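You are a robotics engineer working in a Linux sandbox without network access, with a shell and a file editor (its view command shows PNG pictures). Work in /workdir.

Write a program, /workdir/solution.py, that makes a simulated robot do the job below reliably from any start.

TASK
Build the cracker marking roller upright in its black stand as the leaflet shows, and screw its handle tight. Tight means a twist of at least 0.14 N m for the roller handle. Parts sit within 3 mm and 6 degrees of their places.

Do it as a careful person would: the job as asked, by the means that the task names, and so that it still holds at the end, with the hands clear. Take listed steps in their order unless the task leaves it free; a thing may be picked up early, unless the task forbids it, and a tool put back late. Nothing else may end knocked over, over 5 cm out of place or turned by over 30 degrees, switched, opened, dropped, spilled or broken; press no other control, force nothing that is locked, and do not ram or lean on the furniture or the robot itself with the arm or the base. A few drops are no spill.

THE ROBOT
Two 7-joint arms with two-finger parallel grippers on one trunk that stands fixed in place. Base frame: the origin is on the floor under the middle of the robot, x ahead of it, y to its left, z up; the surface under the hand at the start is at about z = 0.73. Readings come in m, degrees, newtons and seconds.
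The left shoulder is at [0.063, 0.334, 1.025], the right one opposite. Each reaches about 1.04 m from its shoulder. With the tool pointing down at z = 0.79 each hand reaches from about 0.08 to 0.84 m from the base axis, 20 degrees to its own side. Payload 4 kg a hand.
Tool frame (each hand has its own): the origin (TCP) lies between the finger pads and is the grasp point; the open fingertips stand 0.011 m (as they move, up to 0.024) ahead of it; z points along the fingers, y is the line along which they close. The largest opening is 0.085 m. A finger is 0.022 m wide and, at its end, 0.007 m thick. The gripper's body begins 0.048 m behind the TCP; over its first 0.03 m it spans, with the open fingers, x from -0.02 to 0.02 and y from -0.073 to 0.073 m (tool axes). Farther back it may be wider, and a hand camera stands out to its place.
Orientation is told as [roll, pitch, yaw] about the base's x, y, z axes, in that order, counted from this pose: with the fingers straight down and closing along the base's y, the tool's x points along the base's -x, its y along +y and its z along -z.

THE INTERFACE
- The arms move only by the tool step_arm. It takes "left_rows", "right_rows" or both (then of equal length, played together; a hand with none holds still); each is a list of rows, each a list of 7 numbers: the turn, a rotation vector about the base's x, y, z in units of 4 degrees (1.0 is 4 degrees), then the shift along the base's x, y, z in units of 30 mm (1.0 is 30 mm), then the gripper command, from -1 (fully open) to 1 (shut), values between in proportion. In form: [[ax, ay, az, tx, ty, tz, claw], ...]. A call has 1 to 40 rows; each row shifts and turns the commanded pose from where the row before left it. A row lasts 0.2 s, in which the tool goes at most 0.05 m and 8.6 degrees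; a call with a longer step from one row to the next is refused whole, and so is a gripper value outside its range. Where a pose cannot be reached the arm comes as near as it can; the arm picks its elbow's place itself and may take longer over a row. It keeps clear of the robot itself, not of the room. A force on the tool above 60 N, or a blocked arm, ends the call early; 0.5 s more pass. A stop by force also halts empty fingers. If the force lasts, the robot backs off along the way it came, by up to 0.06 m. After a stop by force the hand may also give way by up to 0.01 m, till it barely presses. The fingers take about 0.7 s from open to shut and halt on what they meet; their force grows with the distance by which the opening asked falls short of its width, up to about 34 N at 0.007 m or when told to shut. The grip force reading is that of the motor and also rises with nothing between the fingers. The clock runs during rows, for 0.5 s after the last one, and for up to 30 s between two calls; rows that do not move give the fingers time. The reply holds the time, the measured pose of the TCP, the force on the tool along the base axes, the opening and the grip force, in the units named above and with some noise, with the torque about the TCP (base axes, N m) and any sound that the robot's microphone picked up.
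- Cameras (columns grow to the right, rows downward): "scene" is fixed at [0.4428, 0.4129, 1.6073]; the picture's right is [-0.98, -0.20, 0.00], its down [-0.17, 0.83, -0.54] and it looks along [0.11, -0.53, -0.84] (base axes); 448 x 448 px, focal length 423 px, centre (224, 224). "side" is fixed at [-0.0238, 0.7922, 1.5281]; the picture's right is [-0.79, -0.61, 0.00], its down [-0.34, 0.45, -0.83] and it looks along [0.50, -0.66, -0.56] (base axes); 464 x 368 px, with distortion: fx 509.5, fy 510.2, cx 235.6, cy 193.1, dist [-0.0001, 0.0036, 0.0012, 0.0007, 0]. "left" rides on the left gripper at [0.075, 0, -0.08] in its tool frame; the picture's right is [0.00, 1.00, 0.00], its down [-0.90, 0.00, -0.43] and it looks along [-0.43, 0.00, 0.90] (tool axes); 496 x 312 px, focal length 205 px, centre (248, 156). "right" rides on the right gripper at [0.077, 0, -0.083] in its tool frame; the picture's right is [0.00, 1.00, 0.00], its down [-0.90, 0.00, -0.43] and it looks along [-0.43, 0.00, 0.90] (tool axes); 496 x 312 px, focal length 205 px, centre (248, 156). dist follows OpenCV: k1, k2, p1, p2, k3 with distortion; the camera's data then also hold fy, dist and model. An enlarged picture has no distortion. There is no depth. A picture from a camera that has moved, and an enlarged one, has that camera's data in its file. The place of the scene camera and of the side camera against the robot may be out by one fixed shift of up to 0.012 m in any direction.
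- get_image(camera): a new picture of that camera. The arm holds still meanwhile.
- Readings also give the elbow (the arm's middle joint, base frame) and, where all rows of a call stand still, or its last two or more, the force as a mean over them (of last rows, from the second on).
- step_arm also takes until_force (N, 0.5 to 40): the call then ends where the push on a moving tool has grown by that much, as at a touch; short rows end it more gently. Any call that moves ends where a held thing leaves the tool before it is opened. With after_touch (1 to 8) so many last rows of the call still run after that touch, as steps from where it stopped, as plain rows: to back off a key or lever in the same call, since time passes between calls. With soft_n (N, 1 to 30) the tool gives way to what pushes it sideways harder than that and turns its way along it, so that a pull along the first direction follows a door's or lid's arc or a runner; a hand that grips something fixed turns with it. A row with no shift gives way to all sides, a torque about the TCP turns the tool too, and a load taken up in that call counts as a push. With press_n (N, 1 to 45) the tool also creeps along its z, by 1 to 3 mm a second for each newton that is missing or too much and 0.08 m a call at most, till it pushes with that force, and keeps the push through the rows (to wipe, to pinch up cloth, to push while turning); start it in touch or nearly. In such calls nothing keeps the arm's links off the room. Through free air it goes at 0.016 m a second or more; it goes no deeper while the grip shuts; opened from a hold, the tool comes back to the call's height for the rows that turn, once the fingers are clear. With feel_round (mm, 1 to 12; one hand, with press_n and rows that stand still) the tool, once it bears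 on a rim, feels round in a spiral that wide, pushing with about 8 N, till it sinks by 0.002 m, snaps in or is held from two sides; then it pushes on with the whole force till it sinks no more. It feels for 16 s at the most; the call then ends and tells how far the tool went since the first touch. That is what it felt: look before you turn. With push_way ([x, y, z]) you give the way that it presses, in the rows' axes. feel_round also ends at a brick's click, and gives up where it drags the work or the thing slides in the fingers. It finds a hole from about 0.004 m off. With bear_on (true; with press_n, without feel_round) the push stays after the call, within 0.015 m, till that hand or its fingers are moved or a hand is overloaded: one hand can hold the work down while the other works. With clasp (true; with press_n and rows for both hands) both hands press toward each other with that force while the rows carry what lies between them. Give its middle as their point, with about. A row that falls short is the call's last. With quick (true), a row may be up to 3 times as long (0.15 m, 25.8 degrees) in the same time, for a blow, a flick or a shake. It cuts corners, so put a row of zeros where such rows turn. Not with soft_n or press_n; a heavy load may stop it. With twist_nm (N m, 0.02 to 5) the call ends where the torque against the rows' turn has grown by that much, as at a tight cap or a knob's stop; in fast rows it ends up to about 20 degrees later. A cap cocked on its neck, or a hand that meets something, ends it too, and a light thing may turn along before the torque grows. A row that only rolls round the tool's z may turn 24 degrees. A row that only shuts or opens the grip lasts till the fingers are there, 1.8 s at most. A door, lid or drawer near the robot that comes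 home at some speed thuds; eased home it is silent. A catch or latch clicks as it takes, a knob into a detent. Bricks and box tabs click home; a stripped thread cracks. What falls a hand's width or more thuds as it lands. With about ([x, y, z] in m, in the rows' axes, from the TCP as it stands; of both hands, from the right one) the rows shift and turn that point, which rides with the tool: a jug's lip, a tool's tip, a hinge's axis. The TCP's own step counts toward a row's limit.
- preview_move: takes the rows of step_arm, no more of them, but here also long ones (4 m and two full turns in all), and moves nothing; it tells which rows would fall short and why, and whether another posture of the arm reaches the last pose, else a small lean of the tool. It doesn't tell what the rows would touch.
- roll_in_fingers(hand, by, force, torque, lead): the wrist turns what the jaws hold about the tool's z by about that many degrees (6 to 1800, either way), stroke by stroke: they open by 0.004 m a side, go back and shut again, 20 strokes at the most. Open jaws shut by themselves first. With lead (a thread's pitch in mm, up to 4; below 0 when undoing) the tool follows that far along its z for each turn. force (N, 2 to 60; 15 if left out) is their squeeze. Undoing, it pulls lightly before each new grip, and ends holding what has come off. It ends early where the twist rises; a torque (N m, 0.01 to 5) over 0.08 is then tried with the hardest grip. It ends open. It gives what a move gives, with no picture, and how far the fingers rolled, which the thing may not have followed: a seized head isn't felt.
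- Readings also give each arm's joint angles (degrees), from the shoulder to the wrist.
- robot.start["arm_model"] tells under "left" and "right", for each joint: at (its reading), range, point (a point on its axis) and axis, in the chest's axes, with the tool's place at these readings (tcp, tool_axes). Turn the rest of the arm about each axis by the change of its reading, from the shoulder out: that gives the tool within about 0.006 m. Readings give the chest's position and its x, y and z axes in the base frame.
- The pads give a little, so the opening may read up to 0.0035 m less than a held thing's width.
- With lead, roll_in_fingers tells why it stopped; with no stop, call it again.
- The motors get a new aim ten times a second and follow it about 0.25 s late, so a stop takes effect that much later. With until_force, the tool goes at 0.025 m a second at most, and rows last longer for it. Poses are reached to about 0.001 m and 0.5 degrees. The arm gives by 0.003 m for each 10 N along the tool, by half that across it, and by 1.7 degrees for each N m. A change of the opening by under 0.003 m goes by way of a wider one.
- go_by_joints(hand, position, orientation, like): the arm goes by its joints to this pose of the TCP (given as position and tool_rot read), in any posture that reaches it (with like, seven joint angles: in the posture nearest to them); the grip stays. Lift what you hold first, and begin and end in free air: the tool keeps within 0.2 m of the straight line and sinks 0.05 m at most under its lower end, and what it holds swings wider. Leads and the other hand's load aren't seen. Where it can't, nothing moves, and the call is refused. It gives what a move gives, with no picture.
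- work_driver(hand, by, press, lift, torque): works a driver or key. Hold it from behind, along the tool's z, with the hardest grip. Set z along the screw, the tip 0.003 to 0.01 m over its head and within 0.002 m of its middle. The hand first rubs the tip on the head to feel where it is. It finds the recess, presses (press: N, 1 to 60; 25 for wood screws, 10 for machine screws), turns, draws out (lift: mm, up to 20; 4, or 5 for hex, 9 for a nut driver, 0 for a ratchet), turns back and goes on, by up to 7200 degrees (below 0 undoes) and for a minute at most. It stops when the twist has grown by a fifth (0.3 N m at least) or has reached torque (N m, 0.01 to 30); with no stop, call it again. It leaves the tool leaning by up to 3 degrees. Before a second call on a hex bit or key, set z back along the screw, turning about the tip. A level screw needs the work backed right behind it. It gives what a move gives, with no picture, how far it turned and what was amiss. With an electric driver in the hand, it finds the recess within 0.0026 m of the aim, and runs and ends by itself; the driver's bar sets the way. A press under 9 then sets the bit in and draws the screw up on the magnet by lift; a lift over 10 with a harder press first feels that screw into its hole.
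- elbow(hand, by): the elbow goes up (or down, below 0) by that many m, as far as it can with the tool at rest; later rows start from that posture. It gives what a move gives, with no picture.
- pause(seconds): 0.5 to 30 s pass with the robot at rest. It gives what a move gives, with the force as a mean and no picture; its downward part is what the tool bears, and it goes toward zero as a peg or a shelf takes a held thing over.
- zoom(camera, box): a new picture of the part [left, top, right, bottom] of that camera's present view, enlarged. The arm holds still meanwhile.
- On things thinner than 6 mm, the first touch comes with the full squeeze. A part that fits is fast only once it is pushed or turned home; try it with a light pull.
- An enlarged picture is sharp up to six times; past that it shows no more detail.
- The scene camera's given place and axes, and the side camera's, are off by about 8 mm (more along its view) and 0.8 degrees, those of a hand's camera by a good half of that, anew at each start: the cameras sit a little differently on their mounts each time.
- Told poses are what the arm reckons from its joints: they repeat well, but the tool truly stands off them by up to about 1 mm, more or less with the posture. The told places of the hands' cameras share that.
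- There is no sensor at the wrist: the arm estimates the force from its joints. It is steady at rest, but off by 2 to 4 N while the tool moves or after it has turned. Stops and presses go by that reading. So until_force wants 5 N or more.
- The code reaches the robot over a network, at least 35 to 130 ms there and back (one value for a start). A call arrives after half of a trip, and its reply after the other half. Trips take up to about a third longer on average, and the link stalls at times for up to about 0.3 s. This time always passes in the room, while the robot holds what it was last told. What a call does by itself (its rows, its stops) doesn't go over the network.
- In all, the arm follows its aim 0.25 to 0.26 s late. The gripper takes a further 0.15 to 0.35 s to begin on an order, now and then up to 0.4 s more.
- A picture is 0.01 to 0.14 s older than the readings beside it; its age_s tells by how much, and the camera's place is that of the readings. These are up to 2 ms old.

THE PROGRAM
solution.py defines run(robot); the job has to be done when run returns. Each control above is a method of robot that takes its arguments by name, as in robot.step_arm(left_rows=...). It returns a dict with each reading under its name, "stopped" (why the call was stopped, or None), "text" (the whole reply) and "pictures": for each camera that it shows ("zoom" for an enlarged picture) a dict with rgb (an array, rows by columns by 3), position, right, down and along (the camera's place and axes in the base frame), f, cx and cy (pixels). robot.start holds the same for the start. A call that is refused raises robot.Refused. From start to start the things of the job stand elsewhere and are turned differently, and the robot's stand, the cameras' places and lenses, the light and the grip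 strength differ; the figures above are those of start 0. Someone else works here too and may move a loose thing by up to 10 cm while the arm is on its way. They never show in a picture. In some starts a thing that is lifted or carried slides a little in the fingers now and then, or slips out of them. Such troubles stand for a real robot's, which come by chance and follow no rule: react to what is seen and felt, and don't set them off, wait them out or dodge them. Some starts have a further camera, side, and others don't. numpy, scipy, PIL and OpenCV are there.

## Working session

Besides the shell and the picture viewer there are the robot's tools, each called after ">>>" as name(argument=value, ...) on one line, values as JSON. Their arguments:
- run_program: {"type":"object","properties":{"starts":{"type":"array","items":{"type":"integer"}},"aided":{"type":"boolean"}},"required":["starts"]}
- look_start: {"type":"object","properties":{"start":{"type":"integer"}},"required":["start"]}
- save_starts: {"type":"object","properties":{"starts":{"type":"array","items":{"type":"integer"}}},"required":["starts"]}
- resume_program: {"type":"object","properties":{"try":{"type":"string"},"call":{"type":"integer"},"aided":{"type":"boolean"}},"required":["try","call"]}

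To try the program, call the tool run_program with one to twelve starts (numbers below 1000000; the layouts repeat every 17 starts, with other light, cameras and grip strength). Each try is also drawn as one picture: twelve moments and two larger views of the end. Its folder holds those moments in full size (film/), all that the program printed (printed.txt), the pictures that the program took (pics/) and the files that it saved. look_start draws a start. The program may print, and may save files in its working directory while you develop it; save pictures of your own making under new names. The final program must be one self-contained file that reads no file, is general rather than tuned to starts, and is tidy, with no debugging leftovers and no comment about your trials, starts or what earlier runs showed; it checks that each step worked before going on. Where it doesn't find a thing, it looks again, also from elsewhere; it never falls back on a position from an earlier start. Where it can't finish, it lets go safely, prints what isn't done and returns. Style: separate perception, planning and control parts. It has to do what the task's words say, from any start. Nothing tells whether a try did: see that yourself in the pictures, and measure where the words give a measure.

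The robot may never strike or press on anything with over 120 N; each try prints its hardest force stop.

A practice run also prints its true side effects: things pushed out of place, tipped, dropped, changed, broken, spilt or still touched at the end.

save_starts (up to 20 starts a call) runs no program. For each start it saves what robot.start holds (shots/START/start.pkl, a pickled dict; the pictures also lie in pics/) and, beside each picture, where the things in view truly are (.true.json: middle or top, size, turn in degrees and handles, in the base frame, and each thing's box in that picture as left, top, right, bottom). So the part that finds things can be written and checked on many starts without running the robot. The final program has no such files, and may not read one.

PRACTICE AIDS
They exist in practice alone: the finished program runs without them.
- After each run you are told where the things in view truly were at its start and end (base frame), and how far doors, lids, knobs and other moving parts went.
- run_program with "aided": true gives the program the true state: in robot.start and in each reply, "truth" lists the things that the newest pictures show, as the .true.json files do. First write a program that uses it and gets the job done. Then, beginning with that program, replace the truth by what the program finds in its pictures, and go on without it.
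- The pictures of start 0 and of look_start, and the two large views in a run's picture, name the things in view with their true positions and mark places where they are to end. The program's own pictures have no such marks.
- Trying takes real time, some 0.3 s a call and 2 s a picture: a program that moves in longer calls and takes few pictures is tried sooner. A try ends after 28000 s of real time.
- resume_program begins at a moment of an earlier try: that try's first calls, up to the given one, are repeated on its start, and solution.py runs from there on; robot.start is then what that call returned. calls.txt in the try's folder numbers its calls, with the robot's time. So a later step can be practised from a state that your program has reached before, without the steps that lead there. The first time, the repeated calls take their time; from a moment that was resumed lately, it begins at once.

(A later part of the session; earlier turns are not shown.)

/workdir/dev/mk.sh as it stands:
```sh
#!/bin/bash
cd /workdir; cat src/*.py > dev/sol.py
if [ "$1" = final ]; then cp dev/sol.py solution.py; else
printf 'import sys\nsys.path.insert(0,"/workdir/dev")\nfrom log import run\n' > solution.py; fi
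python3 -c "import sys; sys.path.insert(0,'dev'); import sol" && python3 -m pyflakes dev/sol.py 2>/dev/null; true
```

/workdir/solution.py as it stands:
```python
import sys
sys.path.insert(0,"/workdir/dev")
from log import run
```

```bash
cd /workdir && cat src/11_find.py src/12_close.py; cat dev/log.py
```

```text
# ======================================================================================
# Perception: finding the things
# ======================================================================================

# Brightness, redness and blueness against the grey board: the usual values and their spread.
RED = [((-0.1, 0.75, -0.2), (0.6, 0.27, 0.15)), ((0.35, 0.38, -0.08), (0.35, 0.12, 0.07))]
COLOURS = {
    "guide ring": [((0.05, -0.27, -0.42), (0.6, 0.12, 0.18))],
    "short spacer": [((-0.65, 0.32, -0.19), (0.55, 0.13, 0.13))],
    "long spacer": [((0.18, 0.22, -0.37), (0.4, 0.10, 0.12))],
    "marking wheel": [((0.62, 0.02, -0.02), (0.33, 0.08, 0.11))],
    "handle": RED,
    "axle": RED,
}
WELL_SEEN = 0.42    # the least support for a thing to count as seen
ON_THE_FLAT = (0.004, 0.004, 0, 0, 0, 4 * DEG)    # spreads for a thing that can only slide and turn


def best_fit(shape, guesses, pictures, reach, step, spread, keep=3):
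    """Search about each guess, refine the few best, and give (support, pose) of the very best."""
    fits = []
    for _, pose in search(shape, guesses, pictures, reach, step)[:keep]:
        pose = refine(shape, pose, pictures, spread, max(step, 0.001))
        fits.append((support(shape, pose, pictures)[0], pose))
    return max(fits, key=lambda entry: entry[0])


def calibrate(camera, pad_pictures, opening, board=None, pictures=()):
    """Find a camera's true place by its hand's pads and, if given, by the board's edges.

    Gives whether the pads are seen.
    """
    pads, tool = pads_shape(opening), Pose(np.zeros(3))
    pad_pictures = [picture.in_tool_frame() for picture in pad_pictures]
    if board is None:
        camera.mount = camera.told_mount
        _, found = search(pads, [tool], pad_pictures, (0.016, 0.014, 0.016), 0.002)[0]
        camera.mount = camera.mount.shifted(-found.p)

    def sightings(x):
        from_tool = camera.mount.nudged(x[:6]).inverse()
        return [(picture, pads, from_tool) for picture in pad_pictures] + [
            (picture, board_shape, from_tool @ picture.tool.inverse() @ board.pose.nudged(x[6:]))
            for picture in pictures]

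    spread = [0.003] * 3 + [0.8 * DEG] * 3 + [0.008, 0.008, 0.0003, 0, 0, 1 * DEG]
    for reach in (0.006 if pictures else 0.002, 0.002):
        camera.mount = camera.mount.nudged(fit_edges(sightings, spread, reach)[:6])
    return support(pads, tool, pad_pictures)[0] > WELL_SEEN


def find_board(pictures):
    middle = 0.5, -0.08, BOARD_Z - HALF_SIZE["board"][2]
    guesses = [upright(middle, yaw * DEG) for yaw in range(-12, 13, 2)]
    score, pose = best_fit(board_shape, guesses, pictures, (0.2, 0.22, 0), 0.012,
                           (0.01, 0.01, 0, 0, 0, 2 * DEG))
    return Thing("board", pose) if score > 0.3 else None


def leaflet_face(across, up):
    """Points of the leaflet's face in its frame, by their place across it and their height."""
    across, up = np.broadcast_arrays(across, up)
    return np.stack([up * np.tan(LEAFLET_LEAN), across, up], -1)


def find_leaflet(board, pictures):
    """The leaflet beyond the board, by how much whiter it is inside its outline than outside."""
    across, up, side = np.linspace(-0.2, 0.2, 30), np.linspace(0.01, 0.12, 8), LEAFLET_WIDTH / 2
    inside, outside = (np.vstack([leaflet_face(across, inset), leaflet_face(side - inset, up),
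                                  leaflet_face(inset - side, up)]) for inset in (0.005, -0.005))
    shifts = shift_grid((0.09, 0.22, 0), 0.006)
    middle = np.append(board.pose.apply(0.27 * EX)[:2], TABLE_Z)
    best = 0.1, None
    for yaw in np.arange(-24, 25, 2) * DEG:
        pose, total, count = upright(middle, yaw), 0, 0
        for picture in pictures:
            (inner, shown), (outer, also_shown) = (picture.colours(pose.apply(points) + shifts[:, None])
                                                   for points in (inside, outside))
            whiter = np.clip((inner - outer) @ (1, -1, 2), -0.1, 0.4) * (inner[..., 0] > 0)
            total = total + (whiter * shown * also_shown).sum(1)
            count = count + (shown * also_shown).sum(1)
        scores = total / np.maximum(count, len(inside))
        if scores.max() > best[0]:
            best = scores.max(), pose.shifted(shifts[scores.argmax()])
    return best[1]


def fit_stand(guesses, pictures, scene):
    """The support for the stand near the best of the guesses, and its pose there."""
    guesses = [pose.nudged([0, 0, 0, 0, 0, yaw * DEG]) for pose in guesses for yaw in (-5, 0, 5)]
    shape = block_shape if scene.mounted else stand_shape
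    return best_fit(shape, guesses, pictures, (0.012, 0.012, 0), 0.002, ON_THE_FLAT)


def find_stand(scene, pictures):
    """The stand's pose: where it was if it still shows there, else anywhere on the board; or None."""
    score, pose = (0, None) if scene.stand is None else fit_stand([scene.stand.pose], pictures, scene)
    if score < WELL_SEEN:
        rise = scene.board.half[2] + HALF_SIZE["stand"][2]
        places = scene.board.pose.apply(shift_grid((0.12, 0.32, 0), 0.08) + rise * EZ)
        guesses = [upright(place, yaw * DEG) for place in places for yaw in range(0, 90, 10)]
        rough = search(block_shape if scene.mounted else stand_shape, guesses, pictures, (0.04, 0.04, 0), 0.01)
        score, pose = fit_stand([pose for _, pose in rough[:12]], pictures, scene)
    return pose if score > WELL_SEEN else None


def likeness(colours, kind):
    distances = [(((colours - usual) / spread) ** 2).sum(-1) for usual, spread in COLOURS[kind]]
    return np.exp(-np.min(distances, 0) / 2).astype(np.float32)


def colour_spots(kind, picture, scene):
    """Places on the table where a picture taken from above has a spot of this part's colour."""
    def blurred(image, size):
        return cv2.GaussianBlur(image, (0, 0), size * picture.f / (picture.eye.p[2] - BOARD_Z))

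    radius, _, half_length = HALF_SIZE[kind]
    alike, brightness = likeness(picture.colour, kind), picture.colour[..., 0]
    response = blurred(alike, 0.55 * radius) - 0.7 * blurred(alike, 1.6 * radius)
    if kind in DISCS:
        bore = blurred(brightness, 2 * BORE_RADIUS) - blurred(brightness, 0.6 * BORE_RADIUS)
        response += np.clip(bore, 0, 0.5) * blurred(alike, 0.55 * radius)
    peaks = (response >= cv2.dilate(response, np.ones((21, 21)))) & (response > 0.1)
    rows, columns = np.nonzero(peaks & (picture.hidden_beyond > 1))
    spots = []
    for k in np.argsort(-response[rows, columns]):
        ray = picture.ray((columns[k], rows[k]))
        for surface in (BOARD_Z + 2 * HALF_SIZE["stand"][2], BOARD_Z, TABLE_Z):
            place = picture.eye.p + ray * (surface + min(half_length, 0.018) - picture.eye.p[2]) / ray[2]
            if scene.surface_z(place) > surface - 0.001:
                break
        if scene.off_board(place) < 0.3:
            spots.append(place)
    return spots[:8]


def body_shape(kind):
    """The shape of a part's coloured body, that is without the axle's rod."""
    return handle_shape if kind == "axle" else SHAPES[kind]


def colour_match(kind, pose, pictures):
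    """How much the part's colour fills its outline, and how much it lies round it (0 to 1)."""
    inner, outer = [], []
    for picture in pictures:
        points, _, weights = edges_in_view(body_shape(kind), picture.eye.inverse() @ pose)
        outline = points[(weights > CREASE) & (np.hypot(*points[:, :2].T) > 2 * BORE_RADIUS)]
        for scale, values in ((0.5, inner), (0.8, inner), (1.3, outer), (1.8, outer)):
            colours, shown = picture.colours(pose.apply(scale * outline))
            values += list(likeness(colours[shown], kind))
    return np.mean(inner or [0]), np.mean(outer or [0])


def resting_poses(kind, place, scene):
    """The ways in which a part can lie at a place: level, or sloping down from an edge."""
    def direction(yaw):
        return scene.board.pose.R @ turn(yaw * DEG * EZ)

    if kind in DISCS:
        step = (HALF_SIZE[kind][0] + 0.012) * EX
        downhill = [yaw for yaw in range(0, 360, 45) if scene.surface_z(place + direction(yaw) @ step)
                    < scene.surface_z(place - direction(yaw) @ step)]
        stances = [(0, 0), *product((18, 34), downhill)]
        stances += [(90, yaw) for yaw in range(0, 180, 20) if "spacer" in kind]
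    else:
        stances = [(90, yaw) for yaw in range(0, 180, 12)]
        stances += [(0, yaw) for yaw in range(0, 90, 15) if kind == "handle"]
    return [scene.settled(kind, Pose(place, direction(yaw) @ turn(tilt * DEG * EY))) for tilt, yaw in stances]


def fit_resting(kind, guesses, pictures, scene, reach, step):
    """The best pose of a part that rests on something; one that lies almost level is set level."""
    shape = body_shape(kind)
    spread = np.array([0.003, 0.003, 0.003, 6 * DEG, 6 * DEG, 0 if kind in DISCS else 5 * DEG])
    score, pose = best_fit(shape, guesses, pictures, (reach, reach, 0), step, spread)
    upmost = np.abs(pose.R[2]).argmax()
    up = pose.R[:, upmost] * np.sign(pose.R[2, upmost])
    if kind in DISCS and upmost != 2:
        up = unit(EZ - pose.axis * pose.axis[2])
    if angle_between(up, EZ) < 14 * DEG:
        to_part = Pose(np.zeros(3), swing(up, EZ) @ pose.R)
        rise = HALF_SIZE[kind][upmost]
        level = upright([*pose.p[:2], scene.surface_z(pose.p) + rise])
        level_score, level = best_fit(moved_shape(shape, to_part), [level], pictures, (0.005, 0.005, 0),
                                      0.001, ON_THE_FLAT)
        if level_score > score - 0.06:
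            return level_score, level @ to_part
    return score, pose


def with_rod(grip, pictures):
    """The pose of a red grip turned toward the end at which a rod is best seen, and its support."""
    guesses = [grip.nudged([0, 0, 0, flip, 0, 0]).turned(turn(yaw * DEG * EZ), grip.p)
               for flip in (0, np.pi) for yaw in np.arange(-4, 4.1, 0.5)]
    return search(rod_shape, guesses, pictures, (0, 0, 0), 0.001)[0]


def sighting(kind, guesses, pictures, scene):
    """How sure a part is to lie near one of the guessed poses (0 if it is not there), and its pose."""
    score, pose = fit_resting(kind, guesses, pictures, scene, 0.015, 0.003)
    inside, around = colour_match(kind, pose, pictures)
    if score < WELL_SEEN or inside < 0.15:
        return 0, pose
    if kind == "axle":
        rod_score, pose = with_rod(pose, pictures)
        score = score + rod_score if rod_score > 0.2 else 0
    return score and score + 0.4 * (inside - around) - max(0, scene.off_board(pose.p) - 0.04), pose


def find_loose(wanted, pictures, scene):
    """The best sightings of the wanted parts, which may name a kind several times."""
    sightings = []
    for kind in sorted(set(wanted)):
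        tried = []
        for place in (spot for picture in pictures for spot in colour_spots(kind, picture, scene)):
            if all(np.linalg.norm(place - other) > 0.012 for other in tried):
                tried.append(place)
                score, pose = sighting(kind, resting_poses(kind, place, scene), pictures, scene)
                sightings.append((score, Thing(kind, pose)))
    things, missing = [], list(wanted)
    for score, thing in sorted(sightings, key=lambda entry: -entry[0]):
        apart = all(np.linalg.norm((thing.pose.p - other.pose.p)[:2]) > 0.85 * (thing.half[0] + other.half[0])
                    for other in things)
        if score > WELL_SEEN and apart and thing.kind in missing:
            missing.remove(thing.kind)
            things.append(thing)
    return things


def read_survey(scene, pictures, wanted):
    """Bring the scene up to date from pictures of the whole board."""
    for picture in pictures:
        picture.take_for_grey(scene.board.pose.apply(shift_grid((0.14, 0.34, 0), 0.02)))
    if scene.leaflet is None:
        scene.leaflet = find_leaflet(scene.board, pictures)
    if scene.leaflet is not None:
        side = LEAFLET_WIDTH / 2
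        corners = leaflet_face([-side, side, side, -side], [0.004, 0.004, LEAFLET_HEIGHT, LEAFLET_HEIGHT])
        for picture in pictures:
            picture.hide_polygon(scene.leaflet.apply(corners))
    stand = find_stand(scene, pictures)
    if stand is None:
        raise Trouble("the stand is not to be seen")
    scene.place_stand(stand)
    if scene.mounted:
        heights = np.arange(-0.02, scene.stack_height + 0.001, 0.005)
        radii = np.where((heights < 0) | (scene.stack_height == 0), 0.017, 0.03)
        for picture in pictures:
            picture.hide_behind_balls(np.array([scene.on_rod(height) for height in heights]), radii)
    scene.loose = find_loose(wanted, pictures, scene)


def see_again(thing, picture, scene):
    """A loose part as a close picture shows it, or None if it is not where it was."""
    guesses = [thing.pose, *resting_poses(thing.kind, thing.pose.p, scene)]
    score, pose = sighting(thing.kind, guesses, [picture], scene)
    if not score:
        return None
    if thing.kind == "axle":
        pose = refine(axle_shape, pose, [picture], (0.0005,) * 3 + (1 * DEG, 1 * DEG, 0), 0.0015)
    elif pose.axis @ thing.pose.axis < 0:
        pose = pose.nudged([0, 0, 0, np.pi, 0, 0])
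    return replace(thing, pose=pose)


def with_hole_found(handle, picture):
    """The handle posed with its hole at the right end, by the end face that the picture shows."""
    side = np.sign(handle.pose.local(picture.eye.p)[2])
    middle, around = (np.median(picture.colours(handle.pose.apply(circle(r, side * handle.half[2], 16)))[0][:, 0])
                      for r in (0.0025, 0.008))
    shows_hole = around - middle > 0.3
    pose = handle.pose if shows_hole == (side < 0) else handle.pose.nudged([0, 0, 0, np.pi, 0, 0])
    return Thing("handle", pose, hole_known=True)


def see_held(part, picture):
    """The part between the pads as the picture shows it, posed in the tool frame, or None."""
    pictures, shape = [picture.in_tool_frame()], SHAPES[part.kind]
    pinch = (fingertip_reach(grip_width(part.kind)) - 0.008) * EZ
    best = WELL_SEEN, None
    for reach, step, pitches in ((0.0014, 0.0007, (0,)), (0.006, 0.001, range(-12, 13, 3)),
                                 (0.02, 0.002, range(-60, 61, 5))):
        spread = step, 0.0005, step, 2 * DEG, 3 * DEG, 0 if part.kind in DISCS else 1 * DEG
        guesses = [part.pose.turned(turn(pitch * DEG * EY), pinch) for pitch in pitches]
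        score, pose = best_fit(shape, guesses, pictures, (reach, 0, reach), step, spread)
        if score > best[0] + 0.04:
            best = score, replace(part, pose=pose)
        if best[0] > 0.65 and reach > 0.002:
            break
    return best[1]


def top_shape(kind):
    """What shows of the newest part in the stand, in its own frame."""
    if kind != "axle":
        return SHAPES[kind]
    socket_rim = SOCKET_DEPTH - HALF_SIZE["axle"][2]

    def edges(eye):
        whole = handle_shape(eye)
        return whole[whole[:, 2] > socket_rim]
    return edges


def stack_shape(scene):
    """The bare rod and the newest part under it, in the frame of the seated axle."""
    kind, end = scene.mounted[-1], HALF_SIZE["axle"][2] + ROD_LENGTH
    top = HALF_SIZE["axle"][2] + scene.stack_height
    newest = moved_shape(top_shape(kind), Pose((top - HALF_SIZE[kind][2]) * EZ))

    def edges(eye):
        tip = cylinder_edges(ROD_RADIUS, end - 0.012, end - ROD_CHAMFER, eye)
        tip = tip[tip[:, 2] > end - 0.0119]
        return np.vstack([newest(eye) * [1, 1, 1, 1, 1, 1, 0.4], rod_shape(eye, top), tip, tip])
    return edges


def see_seat(scene, picture):
    """Bring the stand and the axle in it up to date from a close picture; gives whether they show."""
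    score, stand = fit_stand([scene.stand.pose], [picture], scene)
    if score < 0.3:
        return False
    scene.place_stand(stand)
    if scene.mounted:
        spread = 0.001, 0.001, 0.0003, 0.5 * DEG, 0.5 * DEG, 2 * DEG * (len(scene.mounted) == 1)
        guesses = [scene.axle.nudged([0, 0, 0, x * DEG, y * DEG, 0]) for x, y in product((-1, 0, 1), repeat=2)]
        score, axle = best_fit(stack_shape(scene), guesses, [picture], (0.003, 0.003, 0), 0.001, spread)
        if score < 0.3:
            return False
        scene.axle = axle
    return True


def is_in_place(kind, pose, picture):
    """Whether the picture shows a part in the stand at this pose."""
    spread = 0.001, 0.001, 0.001, 1 * DEG, 1 * DEG, 0 if kind in DISCS else 3 * DEG
    turns = range(0, 90, 6) if kind == "handle" else (0,)
    guesses = [pose.nudged([0, 0, 0, 0, 0, yaw * DEG]) for yaw in turns]
    score, seen = best_fit(top_shape(kind), guesses, [picture], (0.002, 0.002, 0), 0.001, spread)
    return score > WELL_SEEN and abs(seen.p[2] - pose.p[2]) < 0.003 and angle_between(seen.axis, EZ) < 5 * DEG


"""dev wrapper: logs calls and fits; solution.py imports this"""
import sys,os,time,pickle,traceback,builtins,copy as _c
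import numpy as np, cv2
import sol
from sol import *
np.set_printoptions(precision=4,suppress=True,linewidth=250)
L=None; N=[0]; T0=time.time(); SEEN=[0]
def log(*a): print(*a,file=L,flush=True)
def mm(v): return np.round(np.asarray(v)*1000,1)
def slim(x):
    if isinstance(x,Picture):
        y=_c.copy(x); y.rgb=x.rgb.astype(np.uint8); y.log=None; y.colour=x.colour[0,0].copy(); y._directions={}; y.hidden_beyond=x.hidden_beyond.astype(np.float16); y.camera=_c.copy(x.camera); return y
    if isinstance(x,(list,tuple)): return type(x)(slim(v) for v in x)
    if isinstance(x,dict): return {k:slim(v) for k,v in x.items()}
    return _c.deepcopy(x) if isinstance(x,(Scene,Thing)) else x
def draw(pic,items,scale=1):
    im=cv2.resize(pic.rgb[...,::-1].astype(np.uint8),None,fx=scale,fy=scale,interpolation=cv2.INTER_CUBIC)
    for shape,pose in items:
        sp=pic.eye.inverse()@pose; P,T,Wt=edges_in_view(shape,sp); seen=sp.apply(P)
        for (u,v),ok in zip((pic.pixels(seen)+0.5)*scale-0.5,pic.shows(seen)):
            if abs(u)<5000 and abs(v)<5000: cv2.circle(im,(int(u*8),int(v*8)),7,(255,0,255) if ok else (255,255,0),-1,cv2.LINE_AA,3)
    return im
SC=[]
def wrap(name,after):
    f=getattr(sol,name)
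    def g(*a,**k):
        SEEN[0]+=1; tag='%03d_%s'%(SEEN[0],name); pickle.dump(slim(a),open('ov/%s.pkl'%tag,'wb')); del SC[:]
        r=f(*a,**k); after(tag,r,*a); return r
    setattr(sol,name,g)
_bf=sol.best_fit
def bf(*a,**k):
    r=_bf(*a,**k); SC.append(round(float(r[0]),2)); return r
sol.best_fit=bf
def save(tag,ims): cv2.imwrite('ov/%s.jpg'%tag,np.hstack(ims),[1,92])
def tl(p): return round(np.degrees(angle_between(p.axis,EZ)))
def a_survey(tag,r,scene,pics,wanted):
    log('#',tag,len(scene.loose),'of',len(wanted),'board',scene.board.pose.p,'stand',scene.stand.pose.p,'leaflet',scene.leaflet and scene.leaflet.p)
    for t in scene.loose: log('#    ',t.kind,t.pose.p,tl(t.pose))
    save(tag,[draw(p,[(SHAPES[x.kind],x.pose) for x in scene.loose+[scene.stand,scene.board]]) for p in pics])
def a_again(tag,r,thing,pic,scene):
    log('#',tag,thing.kind,SC,r and (r.pose.p,'moved',mm(r.pose.p-thing.pose.p),'tilt',tl(thing.pose),tl(r.pose))); save(tag,[draw(pic,[(SHAPES[thing.kind],(r or thing).pose)])])
def a_held(tag,r,part,pic):
    log('#',tag,part.kind,SC,r and ('moved',mm(r.pose.p-part.pose.p),'turned',np.degrees(np.cross(part.pose.axis,r.pose.axis)).round(1))); save(tag,[draw(pic.in_tool_frame(),[(SHAPES[part.kind],(r or part).pose)])])
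def a_seat(tag,r,scene,pic):
    log('#',tag,r,SC,'stand',scene.stand.pose.p,'axle',mm(scene.axle.p-scene.stand.pose.p),'tip',scene.on_rod(0.14),mm(scene.on_rod(0.14)-scene.stand.pose.p)[:2])
    save(tag,[draw(pic,[(block_shape,scene.stand.pose),(stack_shape(scene),scene.axle)] if scene.mounted else [(stand_shape,scene.stand.pose)])])
def a_place(tag,r,kind,pose,pic):
    log('#',tag,kind,r,SC); save(tag,[draw(pic,[(top_shape(kind),pose)])])
def a_hole(tag,r,h,pic): log('#',tag,h.pose.axis,r.pose.axis)
for n,a in (('read_survey',a_survey),('see_again',a_again),('see_held',a_held),('see_seat',a_seat),('is_in_place',a_place),('with_hole_found',a_hole)): wrap(n,a)
def method(cls,name,show):
    f=getattr(cls,name)
    def g(self,*a,**k):
        t=time.process_time(); r=f(self,*a,**k); s=show(self,r,*a)
        if s is not None: log('>',name,s,'cpu %.0f'%(time.process_time()-t))
        return r
    setattr(cls,name,g)
def st(s): return '%s cost %.1f lean %s at %s z %s J %s'%(s.hand,s.cost,s.lean,s.poses[0].p.round(3),s.poses[0].axis.round(2),np.degrees(s.joints).round().astype(int))
method(Builder,'follow_route',lambda b,r,*a:st(r))
method(Builder,'rank_grasps',lambda b,r,*a:[(s.hand[0],s.lean,round(float(s.cost),1)) for s in sorted(r,key=lambda s:s.cost)[:5]])
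method(Builder,'felt_twist',lambda b,r,*a:round(r,2))
method(Hand,'feel',lambda h,r,*a:'left %.1f'%(r*1000))
_cc=Builder.calibrate_cameras
def cc(b,views,pads):
    pickle.dump(slim((views,pads)),open('ov/calib.pkl','wb')); _cc(b,views,pads)
    for h in b.hands.values(): log('# calib',h.name,mm(h.camera.mount.p-h.camera.told_mount.p),np.degrees(turn_between(h.camera.told_mount.R,h.camera.mount.R)).round(2))
Builder.calibrate_cameras=cc
class Proxy:
    def __init__(s,robot): s.robot=robot; s.start=robot.start; s.Refused=robot.Refused; s.last=dict(robot.start)
    def __getattr__(s,name):
        def call(**k):
            try: r=getattr(s.robot,name)(**k)
            except s.Refused as e: log('REFUSED',name,e); raise
            N[0]+=1; h=k.get('hand') or k.get('camera') or ('left' if 'left_rows' in k else 'right')
            if name=='zoom':
                if h in HANDS:
                    R=Rotation.from_euler('xyz',s.last[h+'_tool_rot'],degrees=True).as_matrix()@FINGERS_DOWN
                    m=Pose(np.array(s.last[h+'_position']),R).inverse()@told_eye(r['pictures']['zoom'])
                    log(N[0],'zoom',h,k['box'],'mount',mm(m.p),np.degrees(Rotation.from_matrix(m.R).as_euler('xyz')).round(2),r.get(h+'_position'))
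                return r
            s.last.update(r); rows=k.get(h+'_rows')
            extra=[x for x in r if (' ' in x and 'mean force' not in x and x.split(' ')[0] not in('chest','left_joint','right_joint','stops','left','right','stopped','hardest')) or 'sound' in x or 'heard' in x]
            log(N[0],'t%.0f/%.0f'%(r['t'],time.time()-T0),h[0],name[:4],'' if rows is None else 'n%d d%s c%.2f'%(len(rows),mm(np.sum(rows,0)[3:6]*0.03),rows[0][6]),{a:b for a,b in k.items() if a in('until_force','twist_nm','press_n','soft_n','feel_round')} or '',
                r[h+'_position'],'w',r[h+'_width'],'F',r[h+'_wrist_force'],'Tz',r[h+'_torque'][2],('STOP '+r['stopped'][:110]) if r['stopped'] else '',[(x,r[x]) for x in extra] or '',
                ('J',np.round(r[h+'_joint angles']).astype(int).tolist()) if rows is None else '')
            return r
        return call
def run(robot,main=None):
    global L
    os.makedirs('ov',exist_ok=True); L=open('log.txt','w'); notes=[]
    def pr(*a):
        s=' '.join(map(str,a)); log('!!',s)
        if not s.startswith('Step'): notes.append(s[:110])
    sol.print=pr
    try: (main or sol.run)(Proxy(robot))
    except Exception: log(traceback.format_exc()); notes.append(traceback.format_exc()[-400:])
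    print(' | '.join(notes[:3]+notes[3:][-3:]),'real %.0f'%(time.time()-T0))
```

```bash
cd /workdir && dev/mk.sh
```

```text
(no output)
```

>>> run_program(starts=[0,19,21,22])

```text
start 0: the program ran to its end; ended at 903 s after 313 calls; force stops 0; side effects: none; picture: runs/021_start0/film.png
truly, at the start (base frame, m): roller stand middle [0.656, -0.075, 0.76], turned -19.0 degrees; roller axle middle [0.48, -0.07, 0.752], turned 98.0 degrees; guide ring middle [0.712, -0.344, 0.745], turned 115.0 degrees; short spacer middle [0.457, 0.109, 0.746], turned -84.0 degrees; marking wheel middle [0.573, 0.042, 0.746], turned -163.0 degrees; long spacer middle [0.44, -0.279, 0.751], turned -31.0 degrees; marking wheel middle [0.648, -0.235, 0.746], turned -126.0 degrees; long spacer middle [0.714, 0.138, 0.751], turned 122.0 degrees; marking wheel middle [0.421, 0.19, 0.746], turned 28.0 degrees; short spacer middle [0.603, -0.359, 0.746], turned 144.0 degrees; guide ring middle [0.545, 0.135, 0.745], turned 120.0 degrees; roller handle middle [0.802, -0.09, 0.742], turned 41.0 degrees; grey prep board middle [0.58, -0.06, 0.735], turned -90.0 degrees
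truly, at the end (base frame, m): roller stand middle [0.656, -0.075, 0.76], turned -19.0 degrees; roller axle middle [0.492, -0.108, 0.752], turned 108.0 degrees; guide ring middle [0.712, -0.344, 0.745], turned 115.0 degrees; short spacer middle [0.457, 0.109, 0.746], turned -84.0 degrees; marking wheel middle [0.573, 0.042, 0.746], turned -163.0 degrees; long spacer middle [0.44, -0.279, 0.751], turned -31.0 degrees; marking wheel middle [0.648, -0.235, 0.746], turned -126.0 degrees; long spacer middle [0.714, 0.138, 0.751], turned 122.0 degrees; marking wheel middle [0.421, 0.19, 0.746], turned 28.0 degrees; short spacer middle [0.603, -0.359, 0.746], turned 144.0 degrees; guide ring middle [0.545, 0.135, 0.745], turned 120.0 degrees; roller handle middle [0.802, -0.09, 0.742], turned 41.0 degrees
With the axle: the robot refused a move of the right arm (it found no way there; nothing moved). | With the axle: the robot refused a move of the right arm (it found no way there; nothing moved). | With the axle: the robot refused a move of the right arm (it found no way there; nothing moved). | With the axle: the robot refused a move of the right arm (it found no way there; nothing moved). | With the axle: the robot refused a move of the right arm (it found no way there; nothing moved). | Not done; still to be mounted: axle, guide ring, short spacer, marking wheel, long spacer, marking wheel, long real 1355

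start 19: the program ran to its end; ended at 1925 s after 768 calls; force stops 0; side effects: none; picture: runs/021_start19/film.png
truly, at the start (base frame, m): roller stand middle [0.464, 0.01, 0.76], turned -91.0 degrees; roller axle middle [0.378, -0.069, 0.752], turned 88.0 degrees; guide ring middle [0.453, -0.304, 0.745], turned -46.0 degrees; short spacer middle [0.515, 0.126, 0.746], turned 10.0 degrees; marking wheel middle [0.327, 0.169, 0.746], turned 28.0 degrees; long spacer middle [0.54, -0.383, 0.751], turned -72.0 degrees; marking wheel middle [0.641, -0.36, 0.744], turned -115.0 degrees; long spacer middle [0.65, -0.235, 0.746], turned 166.0 degrees; marking wheel middle [0.634, 0.011, 0.746], turned -145.0 degrees; short spacer middle [0.469, -0.424, 0.744], turned -169.0 degrees; guide ring middle [0.35, 0.279, 0.745], turned -151.0 degrees; roller handle middle [0.507, -0.232, 0.77], turned 165.0 degrees; grey prep board middle [0.478, -0.059, 0.735], turned -90.0 degrees; red cloth middle [0.689, -0.564, 0.735], its own corners [[0.824, -0.494, 0.731], [0.817, -0.639, 0.731], [0.567, -0.665, 0.731], [0.559, -0.528, 0.731]], 56% lying open; leaflet middle [0.827, -0.138, 0.863], turned -80.0 degrees
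truly, at the end (base frame, m): roller stand middle [0.464, 0.01, 0.76], turned -91.0 degrees; roller axle middle [0.378, -0.069, 0.752], turned 88.0 degrees; guide ring middle [0.453, -0.304, 0.745], turned -46.0 degrees; short spacer middle [0.579, 0.139, 0.746], turned -5.0 degrees; marking wheel middle [0.46, 0.16, 0.746], turned 100.0 degrees; long spacer middle [0.54, -0.383, 0.751], turned -72.0 degrees; marking wheel middle [0.642, -0.36, 0.744], turned -115.0 degrees; long spacer middle [0.651, -0.235, 0.746], turned 166.0 degrees; marking wheel middle [0.634, 0.011, 0.746], turned -145.0 degrees; short spacer middle [0.469, -0.424, 0.744], turned -168.0 degrees; guide ring middle [0.35, 0.279, 0.745], turned -151.0 degrees; roller handle middle [0.507, -0.232, 0.77], turned 165.0 degrees; red cloth middle [0.689, -0.564, 0.735], its own corners [[0.824, -0.494, 0.731], [0.817, -0.639, 0.731], [0.567, -0.665, 0.731], [0.559, -0.528, 0.731]], 56% lying open
With the axle: the axle could not be taken so that it can be mounted. | With the axle: the marking wheel has left the fingers. | With the axle: the axle could not be taken so that it can be mounted. | With the axle: the axle could not be taken so that it can be mounted. | With the axle: the axle could not be taken so that it can be mounted. | Not done; still to be mounted: axle, guide ring, short spacer, marking wheel, long spacer, marking wheel, long real 2826

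start 21: the program ran to its end; ended at 922 s after 471 calls; force stops 0; side effects: none; picture: runs/021_start21/film.png
truly, at the start (base frame, m): roller stand middle [0.548, -0.087, 0.76], turned 71.0 degrees; roller axle middle [0.43, -0.12, 0.752], turned 92.0 degrees; guide ring middle [0.43, -0.465, 0.745], turned 93.0 degrees; short spacer middle [0.663, -0.062, 0.746], turned -179.0 degrees; marking wheel middle [0.506, 0.185, 0.746], turned 103.0 degrees; long spacer middle [0.7, -0.168, 0.747], turned 76.0 degrees; marking wheel middle [0.621, -0.459, 0.746], turned -114.0 degrees; long spacer middle [0.361, 0.133, 0.748], turned -18.0 degrees; marking wheel middle [0.409, 0.221, 0.746], turned -169.0 degrees; short spacer middle [0.528, -0.485, 0.741], turned -149.0 degrees; guide ring middle [0.487, 0.075, 0.745], turned 114.0 degrees; roller handle middle [0.354, -0.188, 0.76], turned -71.0 degrees; grey prep board middle [0.53, -0.11, 0.735], turned -90.0 degrees; red cloth middle [0.74, -0.614, 0.735], its own corners [[0.875, -0.543, 0.731], [0.868, -0.689, 0.731], [0.617, -0.714, 0.731], [0.61, -0.578, 0.731]], 56% lying open; leaflet middle [0.843, -0.027, 0.863], turned -89.0 degrees
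truly, at the end (base frame, m): roller stand middle [0.548, -0.087, 0.76], turned 71.0 degrees; roller axle middle [0.548, -0.087, 0.846], turned -111.0 degrees; guide ring middle [0.548, -0.087, 0.924], turned -157.0 degrees; short spacer middle [0.548, -0.087, 0.913], turned 173.0 degrees; marking wheel middle [0.548, -0.087, 0.868], turned 127.0 degrees; long spacer middle [0.548, -0.087, 0.851], turned 173.0 degrees; marking wheel middle [0.548, -0.087, 0.901], turned -37.0 degrees; long spacer middle [0.548, -0.087, 0.884], turned -173.0 degrees; marking wheel middle [0.548, -0.087, 0.834], turned -173.0 degrees; short spacer middle [0.548, -0.087, 0.822], turned -77.0 degrees; guide ring middle [0.548, -0.087, 0.811], turned 139.0 degrees; roller handle middle [0.548, -0.087, 0.961], turned -51.0 degrees; grey prep board middle [0.53, -0.11, 0.735], turned -90.0 degrees
With the marking wheel: the fingers shut to 0.000 m, which is not the marking wheel. | The handle bears a twist of 0.30 N m. | The roller is built. real 2207

start 22: the program ran to its end; ended at 647 s after 264 calls; force stops 0; side effects: none; picture: runs/021_start22/film.png
truly, at the start (base frame, m): roller stand middle [0.686, 0.038, 0.76], turned 75.0 degrees; roller axle middle [0.482, -0.058, 0.752], turned 102.0 degrees; guide ring middle [0.672, -0.152, 0.745], turned 31.0 degrees; short spacer middle [0.559, 0.059, 0.746], turned 84.0 degrees; marking wheel middle [0.423, 0.132, 0.746], turned -47.0 degrees; long spacer middle [0.59, -0.405, 0.751], turned 24.0 degrees; marking wheel middle [0.552, -0.26, 0.746], turned 62.0 degrees; long spacer middle [0.754, 0.243, 0.746], turned -69.0 degrees; marking wheel middle [0.668, 0.218, 0.746], turned -24.0 degrees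; short spacer middle [0.418, -0.322, 0.744], turned 117.0 degrees; guide ring middle [0.413, 0.257, 0.743], turned 53.0 degrees; roller handle middle [0.613, -0.222, 0.77], turned -177.0 degrees; grey prep board middle [0.582, -0.048, 0.735], turned -90.0 degrees
truly, at the end (base frame, m): roller stand middle [0.686, 0.038, 0.76], turned 75.0 degrees; roller axle middle [0.548, -0.052, 0.752], turned 164.0 degrees; guide ring middle [0.672, -0.152, 0.745], turned 31.0 degrees; short spacer middle [0.559, 0.059, 0.746], turned 84.0 degrees; marking wheel middle [0.423, 0.132, 0.746], turned -47.0 degrees; long spacer middle [0.59, -0.405, 0.751], turned 24.0 degrees; marking wheel middle [0.552, -0.26, 0.746], turned 62.0 degrees; long spacer middle [0.754, 0.243, 0.746], turned -69.0 degrees; marking wheel middle [0.668, 0.218, 0.746], turned -24.0 degrees; short spacer middle [0.418, -0.322, 0.744], turned 117.0 degrees; guide ring middle [0.413, 0.257, 0.743], turned 53.0 degrees; roller handle middle [0.613, -0.222, 0.77], turned -177.0 degrees
With the axle: the robot refused a move of the right arm (it found no way there; nothing moved). | With the axle: the robot refused a move of the right arm (it found no way there; nothing moved). | With the axle: the robot refused a move of the right arm (it found no way there; nothing moved). | With the axle: the robot refused a move of the right arm (it found no way there; nothing moved). | With the axle: the robot refused a move of the right arm (it found no way there; nothing moved). | Not done; still to be mounted: axle, guide ring, short spacer, marking wheel, long spacer, marking wheel, long real 934
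```

```bash
cd /workdir && ls runs | tail -5
```

```text
020_start1
021_start0
021_start19
021_start21
021_start22
```

```bash
cd /workdir; cat dev/v.sh; grep -E '^(#|!|>|REF)|STOP' runs/021_start0/log.txt | cut -c1-220 | head -60
```

```text
#!/bin/bash
# v.sh run from to : compact log lines
sed -E "s/\('(left|right)_mean force', \[[^]]*\]\),? ?//g; s/\[\] //; s/array//g; s/np.float64//g; s/ +/ /g; s/ cpu [0-9]$//; s/; the commanded pose.*one//; s/ mount \[.*None//" /workdir/runs/$1*/log.txt | awk -v a=$2 -v b=$3 '/^[0-9]+ /{n=$1} n>=a&&n<=b' | cut -c1-${4:-200}
> follow_route right cost -1.5 lean None at [ 0.42 -0.43  1.  ] z [ 0.3  -0.17 -0.94] J [-12   0  -2 120  10  42 -26] cpu 0
> follow_route left cost 0.2 lean None at [0.483 0.142 1.071] z [ 0.42 -0.   -0.91] J [ 30   6  -3 101  17  53 -41] cpu 0
> follow_route left cost 0.5 lean None at [0.588 0.262 1.071] z [-0.   -0.42 -0.91] J [ -8  32  -3  65 -24  87  98] cpu 0
> follow_route left cost -2.4 lean None at [0.34 0.5  1.  ] z [ 0.  0. -1.] J [-32   6  -1 109   0  65  61] cpu 0
> follow_route right cost 0.1 lean None at [ 0.483 -0.256  1.069] z [ 0.42 -0.   -0.91] J [  4   1 -10 107   8  48 -18] cpu 0
> follow_route right cost 0.6 lean None at [ 0.534 -0.13   1.069] z [ 0.18 -0.38 -0.91] J [  42   31    9   66   20   88 -101] cpu 0
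# calib left [  5.5  -1.5 -11.7] [ 0.15 -0.31  0.57]
# calib right [ 1.6  0.6 -2.2] [-0.16  0.2  -0.24]
# 001_read_survey 11 of 11 board [ 0.5809 -0.0602  0.735 ] stand [ 0.657  -0.0746  0.76  ] leaflet [ 0.8449 -0.0655  0.73  ]
#     axle [ 0.4806 -0.0001  0.752 ] 90
#     guide ring [ 0.7138 -0.3439  0.745 ] 0
#     marking wheel [0.5734 0.0422 0.7484] 1
#     marking wheel [ 0.6495 -0.2344  0.746 ] 0
#     marking wheel [0.4212 0.1895 0.746 ] 0
#     short spacer [ 0.6044 -0.3588  0.746 ] 0
#     long spacer [ 0.4413 -0.2783  0.751 ] 0
#     guide ring [0.5451 0.1344 0.745 ] 0
#     short spacer [0.4572 0.1085 0.746 ] 0
#     handle [ 0.8022 -0.0904  0.742 ] 90
#     long spacer [0.7145 0.1375 0.751 ] 0
> rank_grasps [('r', 70, 2.3), ('r', 70, 2.4), ('l', 62, 2.4), ('l', 62, 2.4), ('r', 70, 2.5)] cpu 1
> follow_route right cost 2.3 lean 70 at [ 0.481 -0.025  0.828] z [-0.    0.34 -0.94] J [ 24  38  -1 101 -30  36 -91] cpu 0
# 002_see_again axle [0.86, 0.87] (array([0.4802, 0.0017, 0.7517]), 'moved', array([-0.4,  1.8, -0.3]), 'tilt', 90, 90)
> feel left 0.2 cpu 0
# 003_see_held axle [0.69, 0.69] ('moved', array([ 1.3,  0. , -0.9]), 'turned', array([-0. ,  0.2, -0.1]))
REFUSED go_by_joints it found no way there; nothing moved
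!! With the axle: the robot refused a move of the right arm (it found no way there; nothing moved).
> follow_route right cost -1.6 lean None at [ 0.42 -0.43  1.  ] z [ 0.3  -0.17 -0.94] J [ -6   0   4 120  10  42 -26] cpu 0
> follow_route left cost 0.2 lean None at [0.488 0.136 1.058] z [ 0.42 -0.   -0.91] J [ 32   8  -1 101  18  51 -42] cpu 0
> follow_route left cost 0.5 lean None at [0.587 0.258 1.058] z [-0.   -0.42 -0.91] J [-10  32  -7  67 -22  84  97] cpu 0
> follow_route left cost -2.4 lean None at [0.34 0.5  1.  ] z [ 0.  0. -1.] J [-32   6  -1 109   0  65  61] cpu 0
> follow_route right cost 0.3 lean None at [ 0.484 -0.257  1.066] z [ 0.42 -0.   -0.91] J [  9   1  -5 108   8  48 -18] cpu 0
> follow_route right cost 1.2 lean None at [ 0.538 -0.129  1.066] z [ 0.18 -0.38 -0.91] J [  42   31    9   66   20   87 -100] cpu 0
# 004_read_survey 9 of 10 board [ 0.5809 -0.0602  0.735 ] stand [ 0.657  -0.0746  0.76  ] leaflet [ 0.8449 -0.0655  0.73  ]
#     guide ring [ 0.7134 -0.3436  0.745 ] 0
#     marking wheel [0.4214 0.1895 0.746 ] 0
#     short spacer [ 0.6043 -0.3584  0.746 ] 0
#     guide ring [0.5452 0.1346 0.745 ] 0
#     marking wheel [0.5736 0.0422 0.746 ] 0
#     long spacer [ 0.4411 -0.2785  0.751 ] 0
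#     short spacer [0.4575 0.1086 0.746 ] 0
#     handle [ 0.8022 -0.0903  0.742 ] 90
#     long spacer [0.7145 0.1376 0.751 ] 0
> follow_route right cost -1.5 lean None at [ 0.42 -0.43  1.  ] z [ 0.3  -0.17 -0.94] J [ -6   0   4 120  10  42 -26] cpu 0
> follow_route left cost 0.2 lean None at [0.499 0.159 1.06 ] z [ 0.42 -0.   -0.91] J [ 27   8  -2 101  16  50 -37] cpu 0
> follow_route left cost 0.5 lean None at [0.598 0.281 1.06 ] z [-0.   -0.42 -0.91] J [-12  34  -7  63 -21  87  98] cpu 0
> follow_route left cost -2.4 lean None at [0.34 0.5  1.  ] z [ 0.  0. -1.] J [-32   6  -1 109   0  65  61] cpu 0
> follow_route right cost 0.3 lean None at [ 0.495 -0.234  1.068] z [ 0.42 -0.   -0.91] J [ 15   3  -2 105  10  49 -22] cpu 0
> follow_route right cost 1.2 lean None at [ 0.549 -0.106  1.068] z [ 0.18 -0.38 -0.91] J [  43   35    9   60   19   91 -100] cpu 0
# 005_read_survey 9 of 10 board [ 0.5809 -0.0602  0.735 ] stand [ 0.657  -0.0744  0.76  ] leaflet [ 0.8449 -0.0655  0.73  ]
#     guide ring [ 0.7137 -0.3435  0.745 ] 0
#     marking wheel [0.4213 0.1894 0.746 ] 0
#     guide ring [0.5452 0.1346 0.745 ] 0
#     short spacer [ 0.6044 -0.3585  0.746 ] 0
#     marking wheel [0.5737 0.0424 0.746 ] 0
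#     handle [ 0.8025 -0.0903  0.742 ] 90
#     long spacer [ 0.4413 -0.2783  0.751 ] 0
#     long spacer [0.7146 0.1376 0.751 ] 0
#     short spacer [0.4575 0.109  0.746 ] 0
> follow_route right cost -1.5 lean None at [ 0.42 -0.43  1.  ] z [ 0.3  -0.17 -0.94] J [ -6   0   4 120  10  42 -26] cpu 0
```

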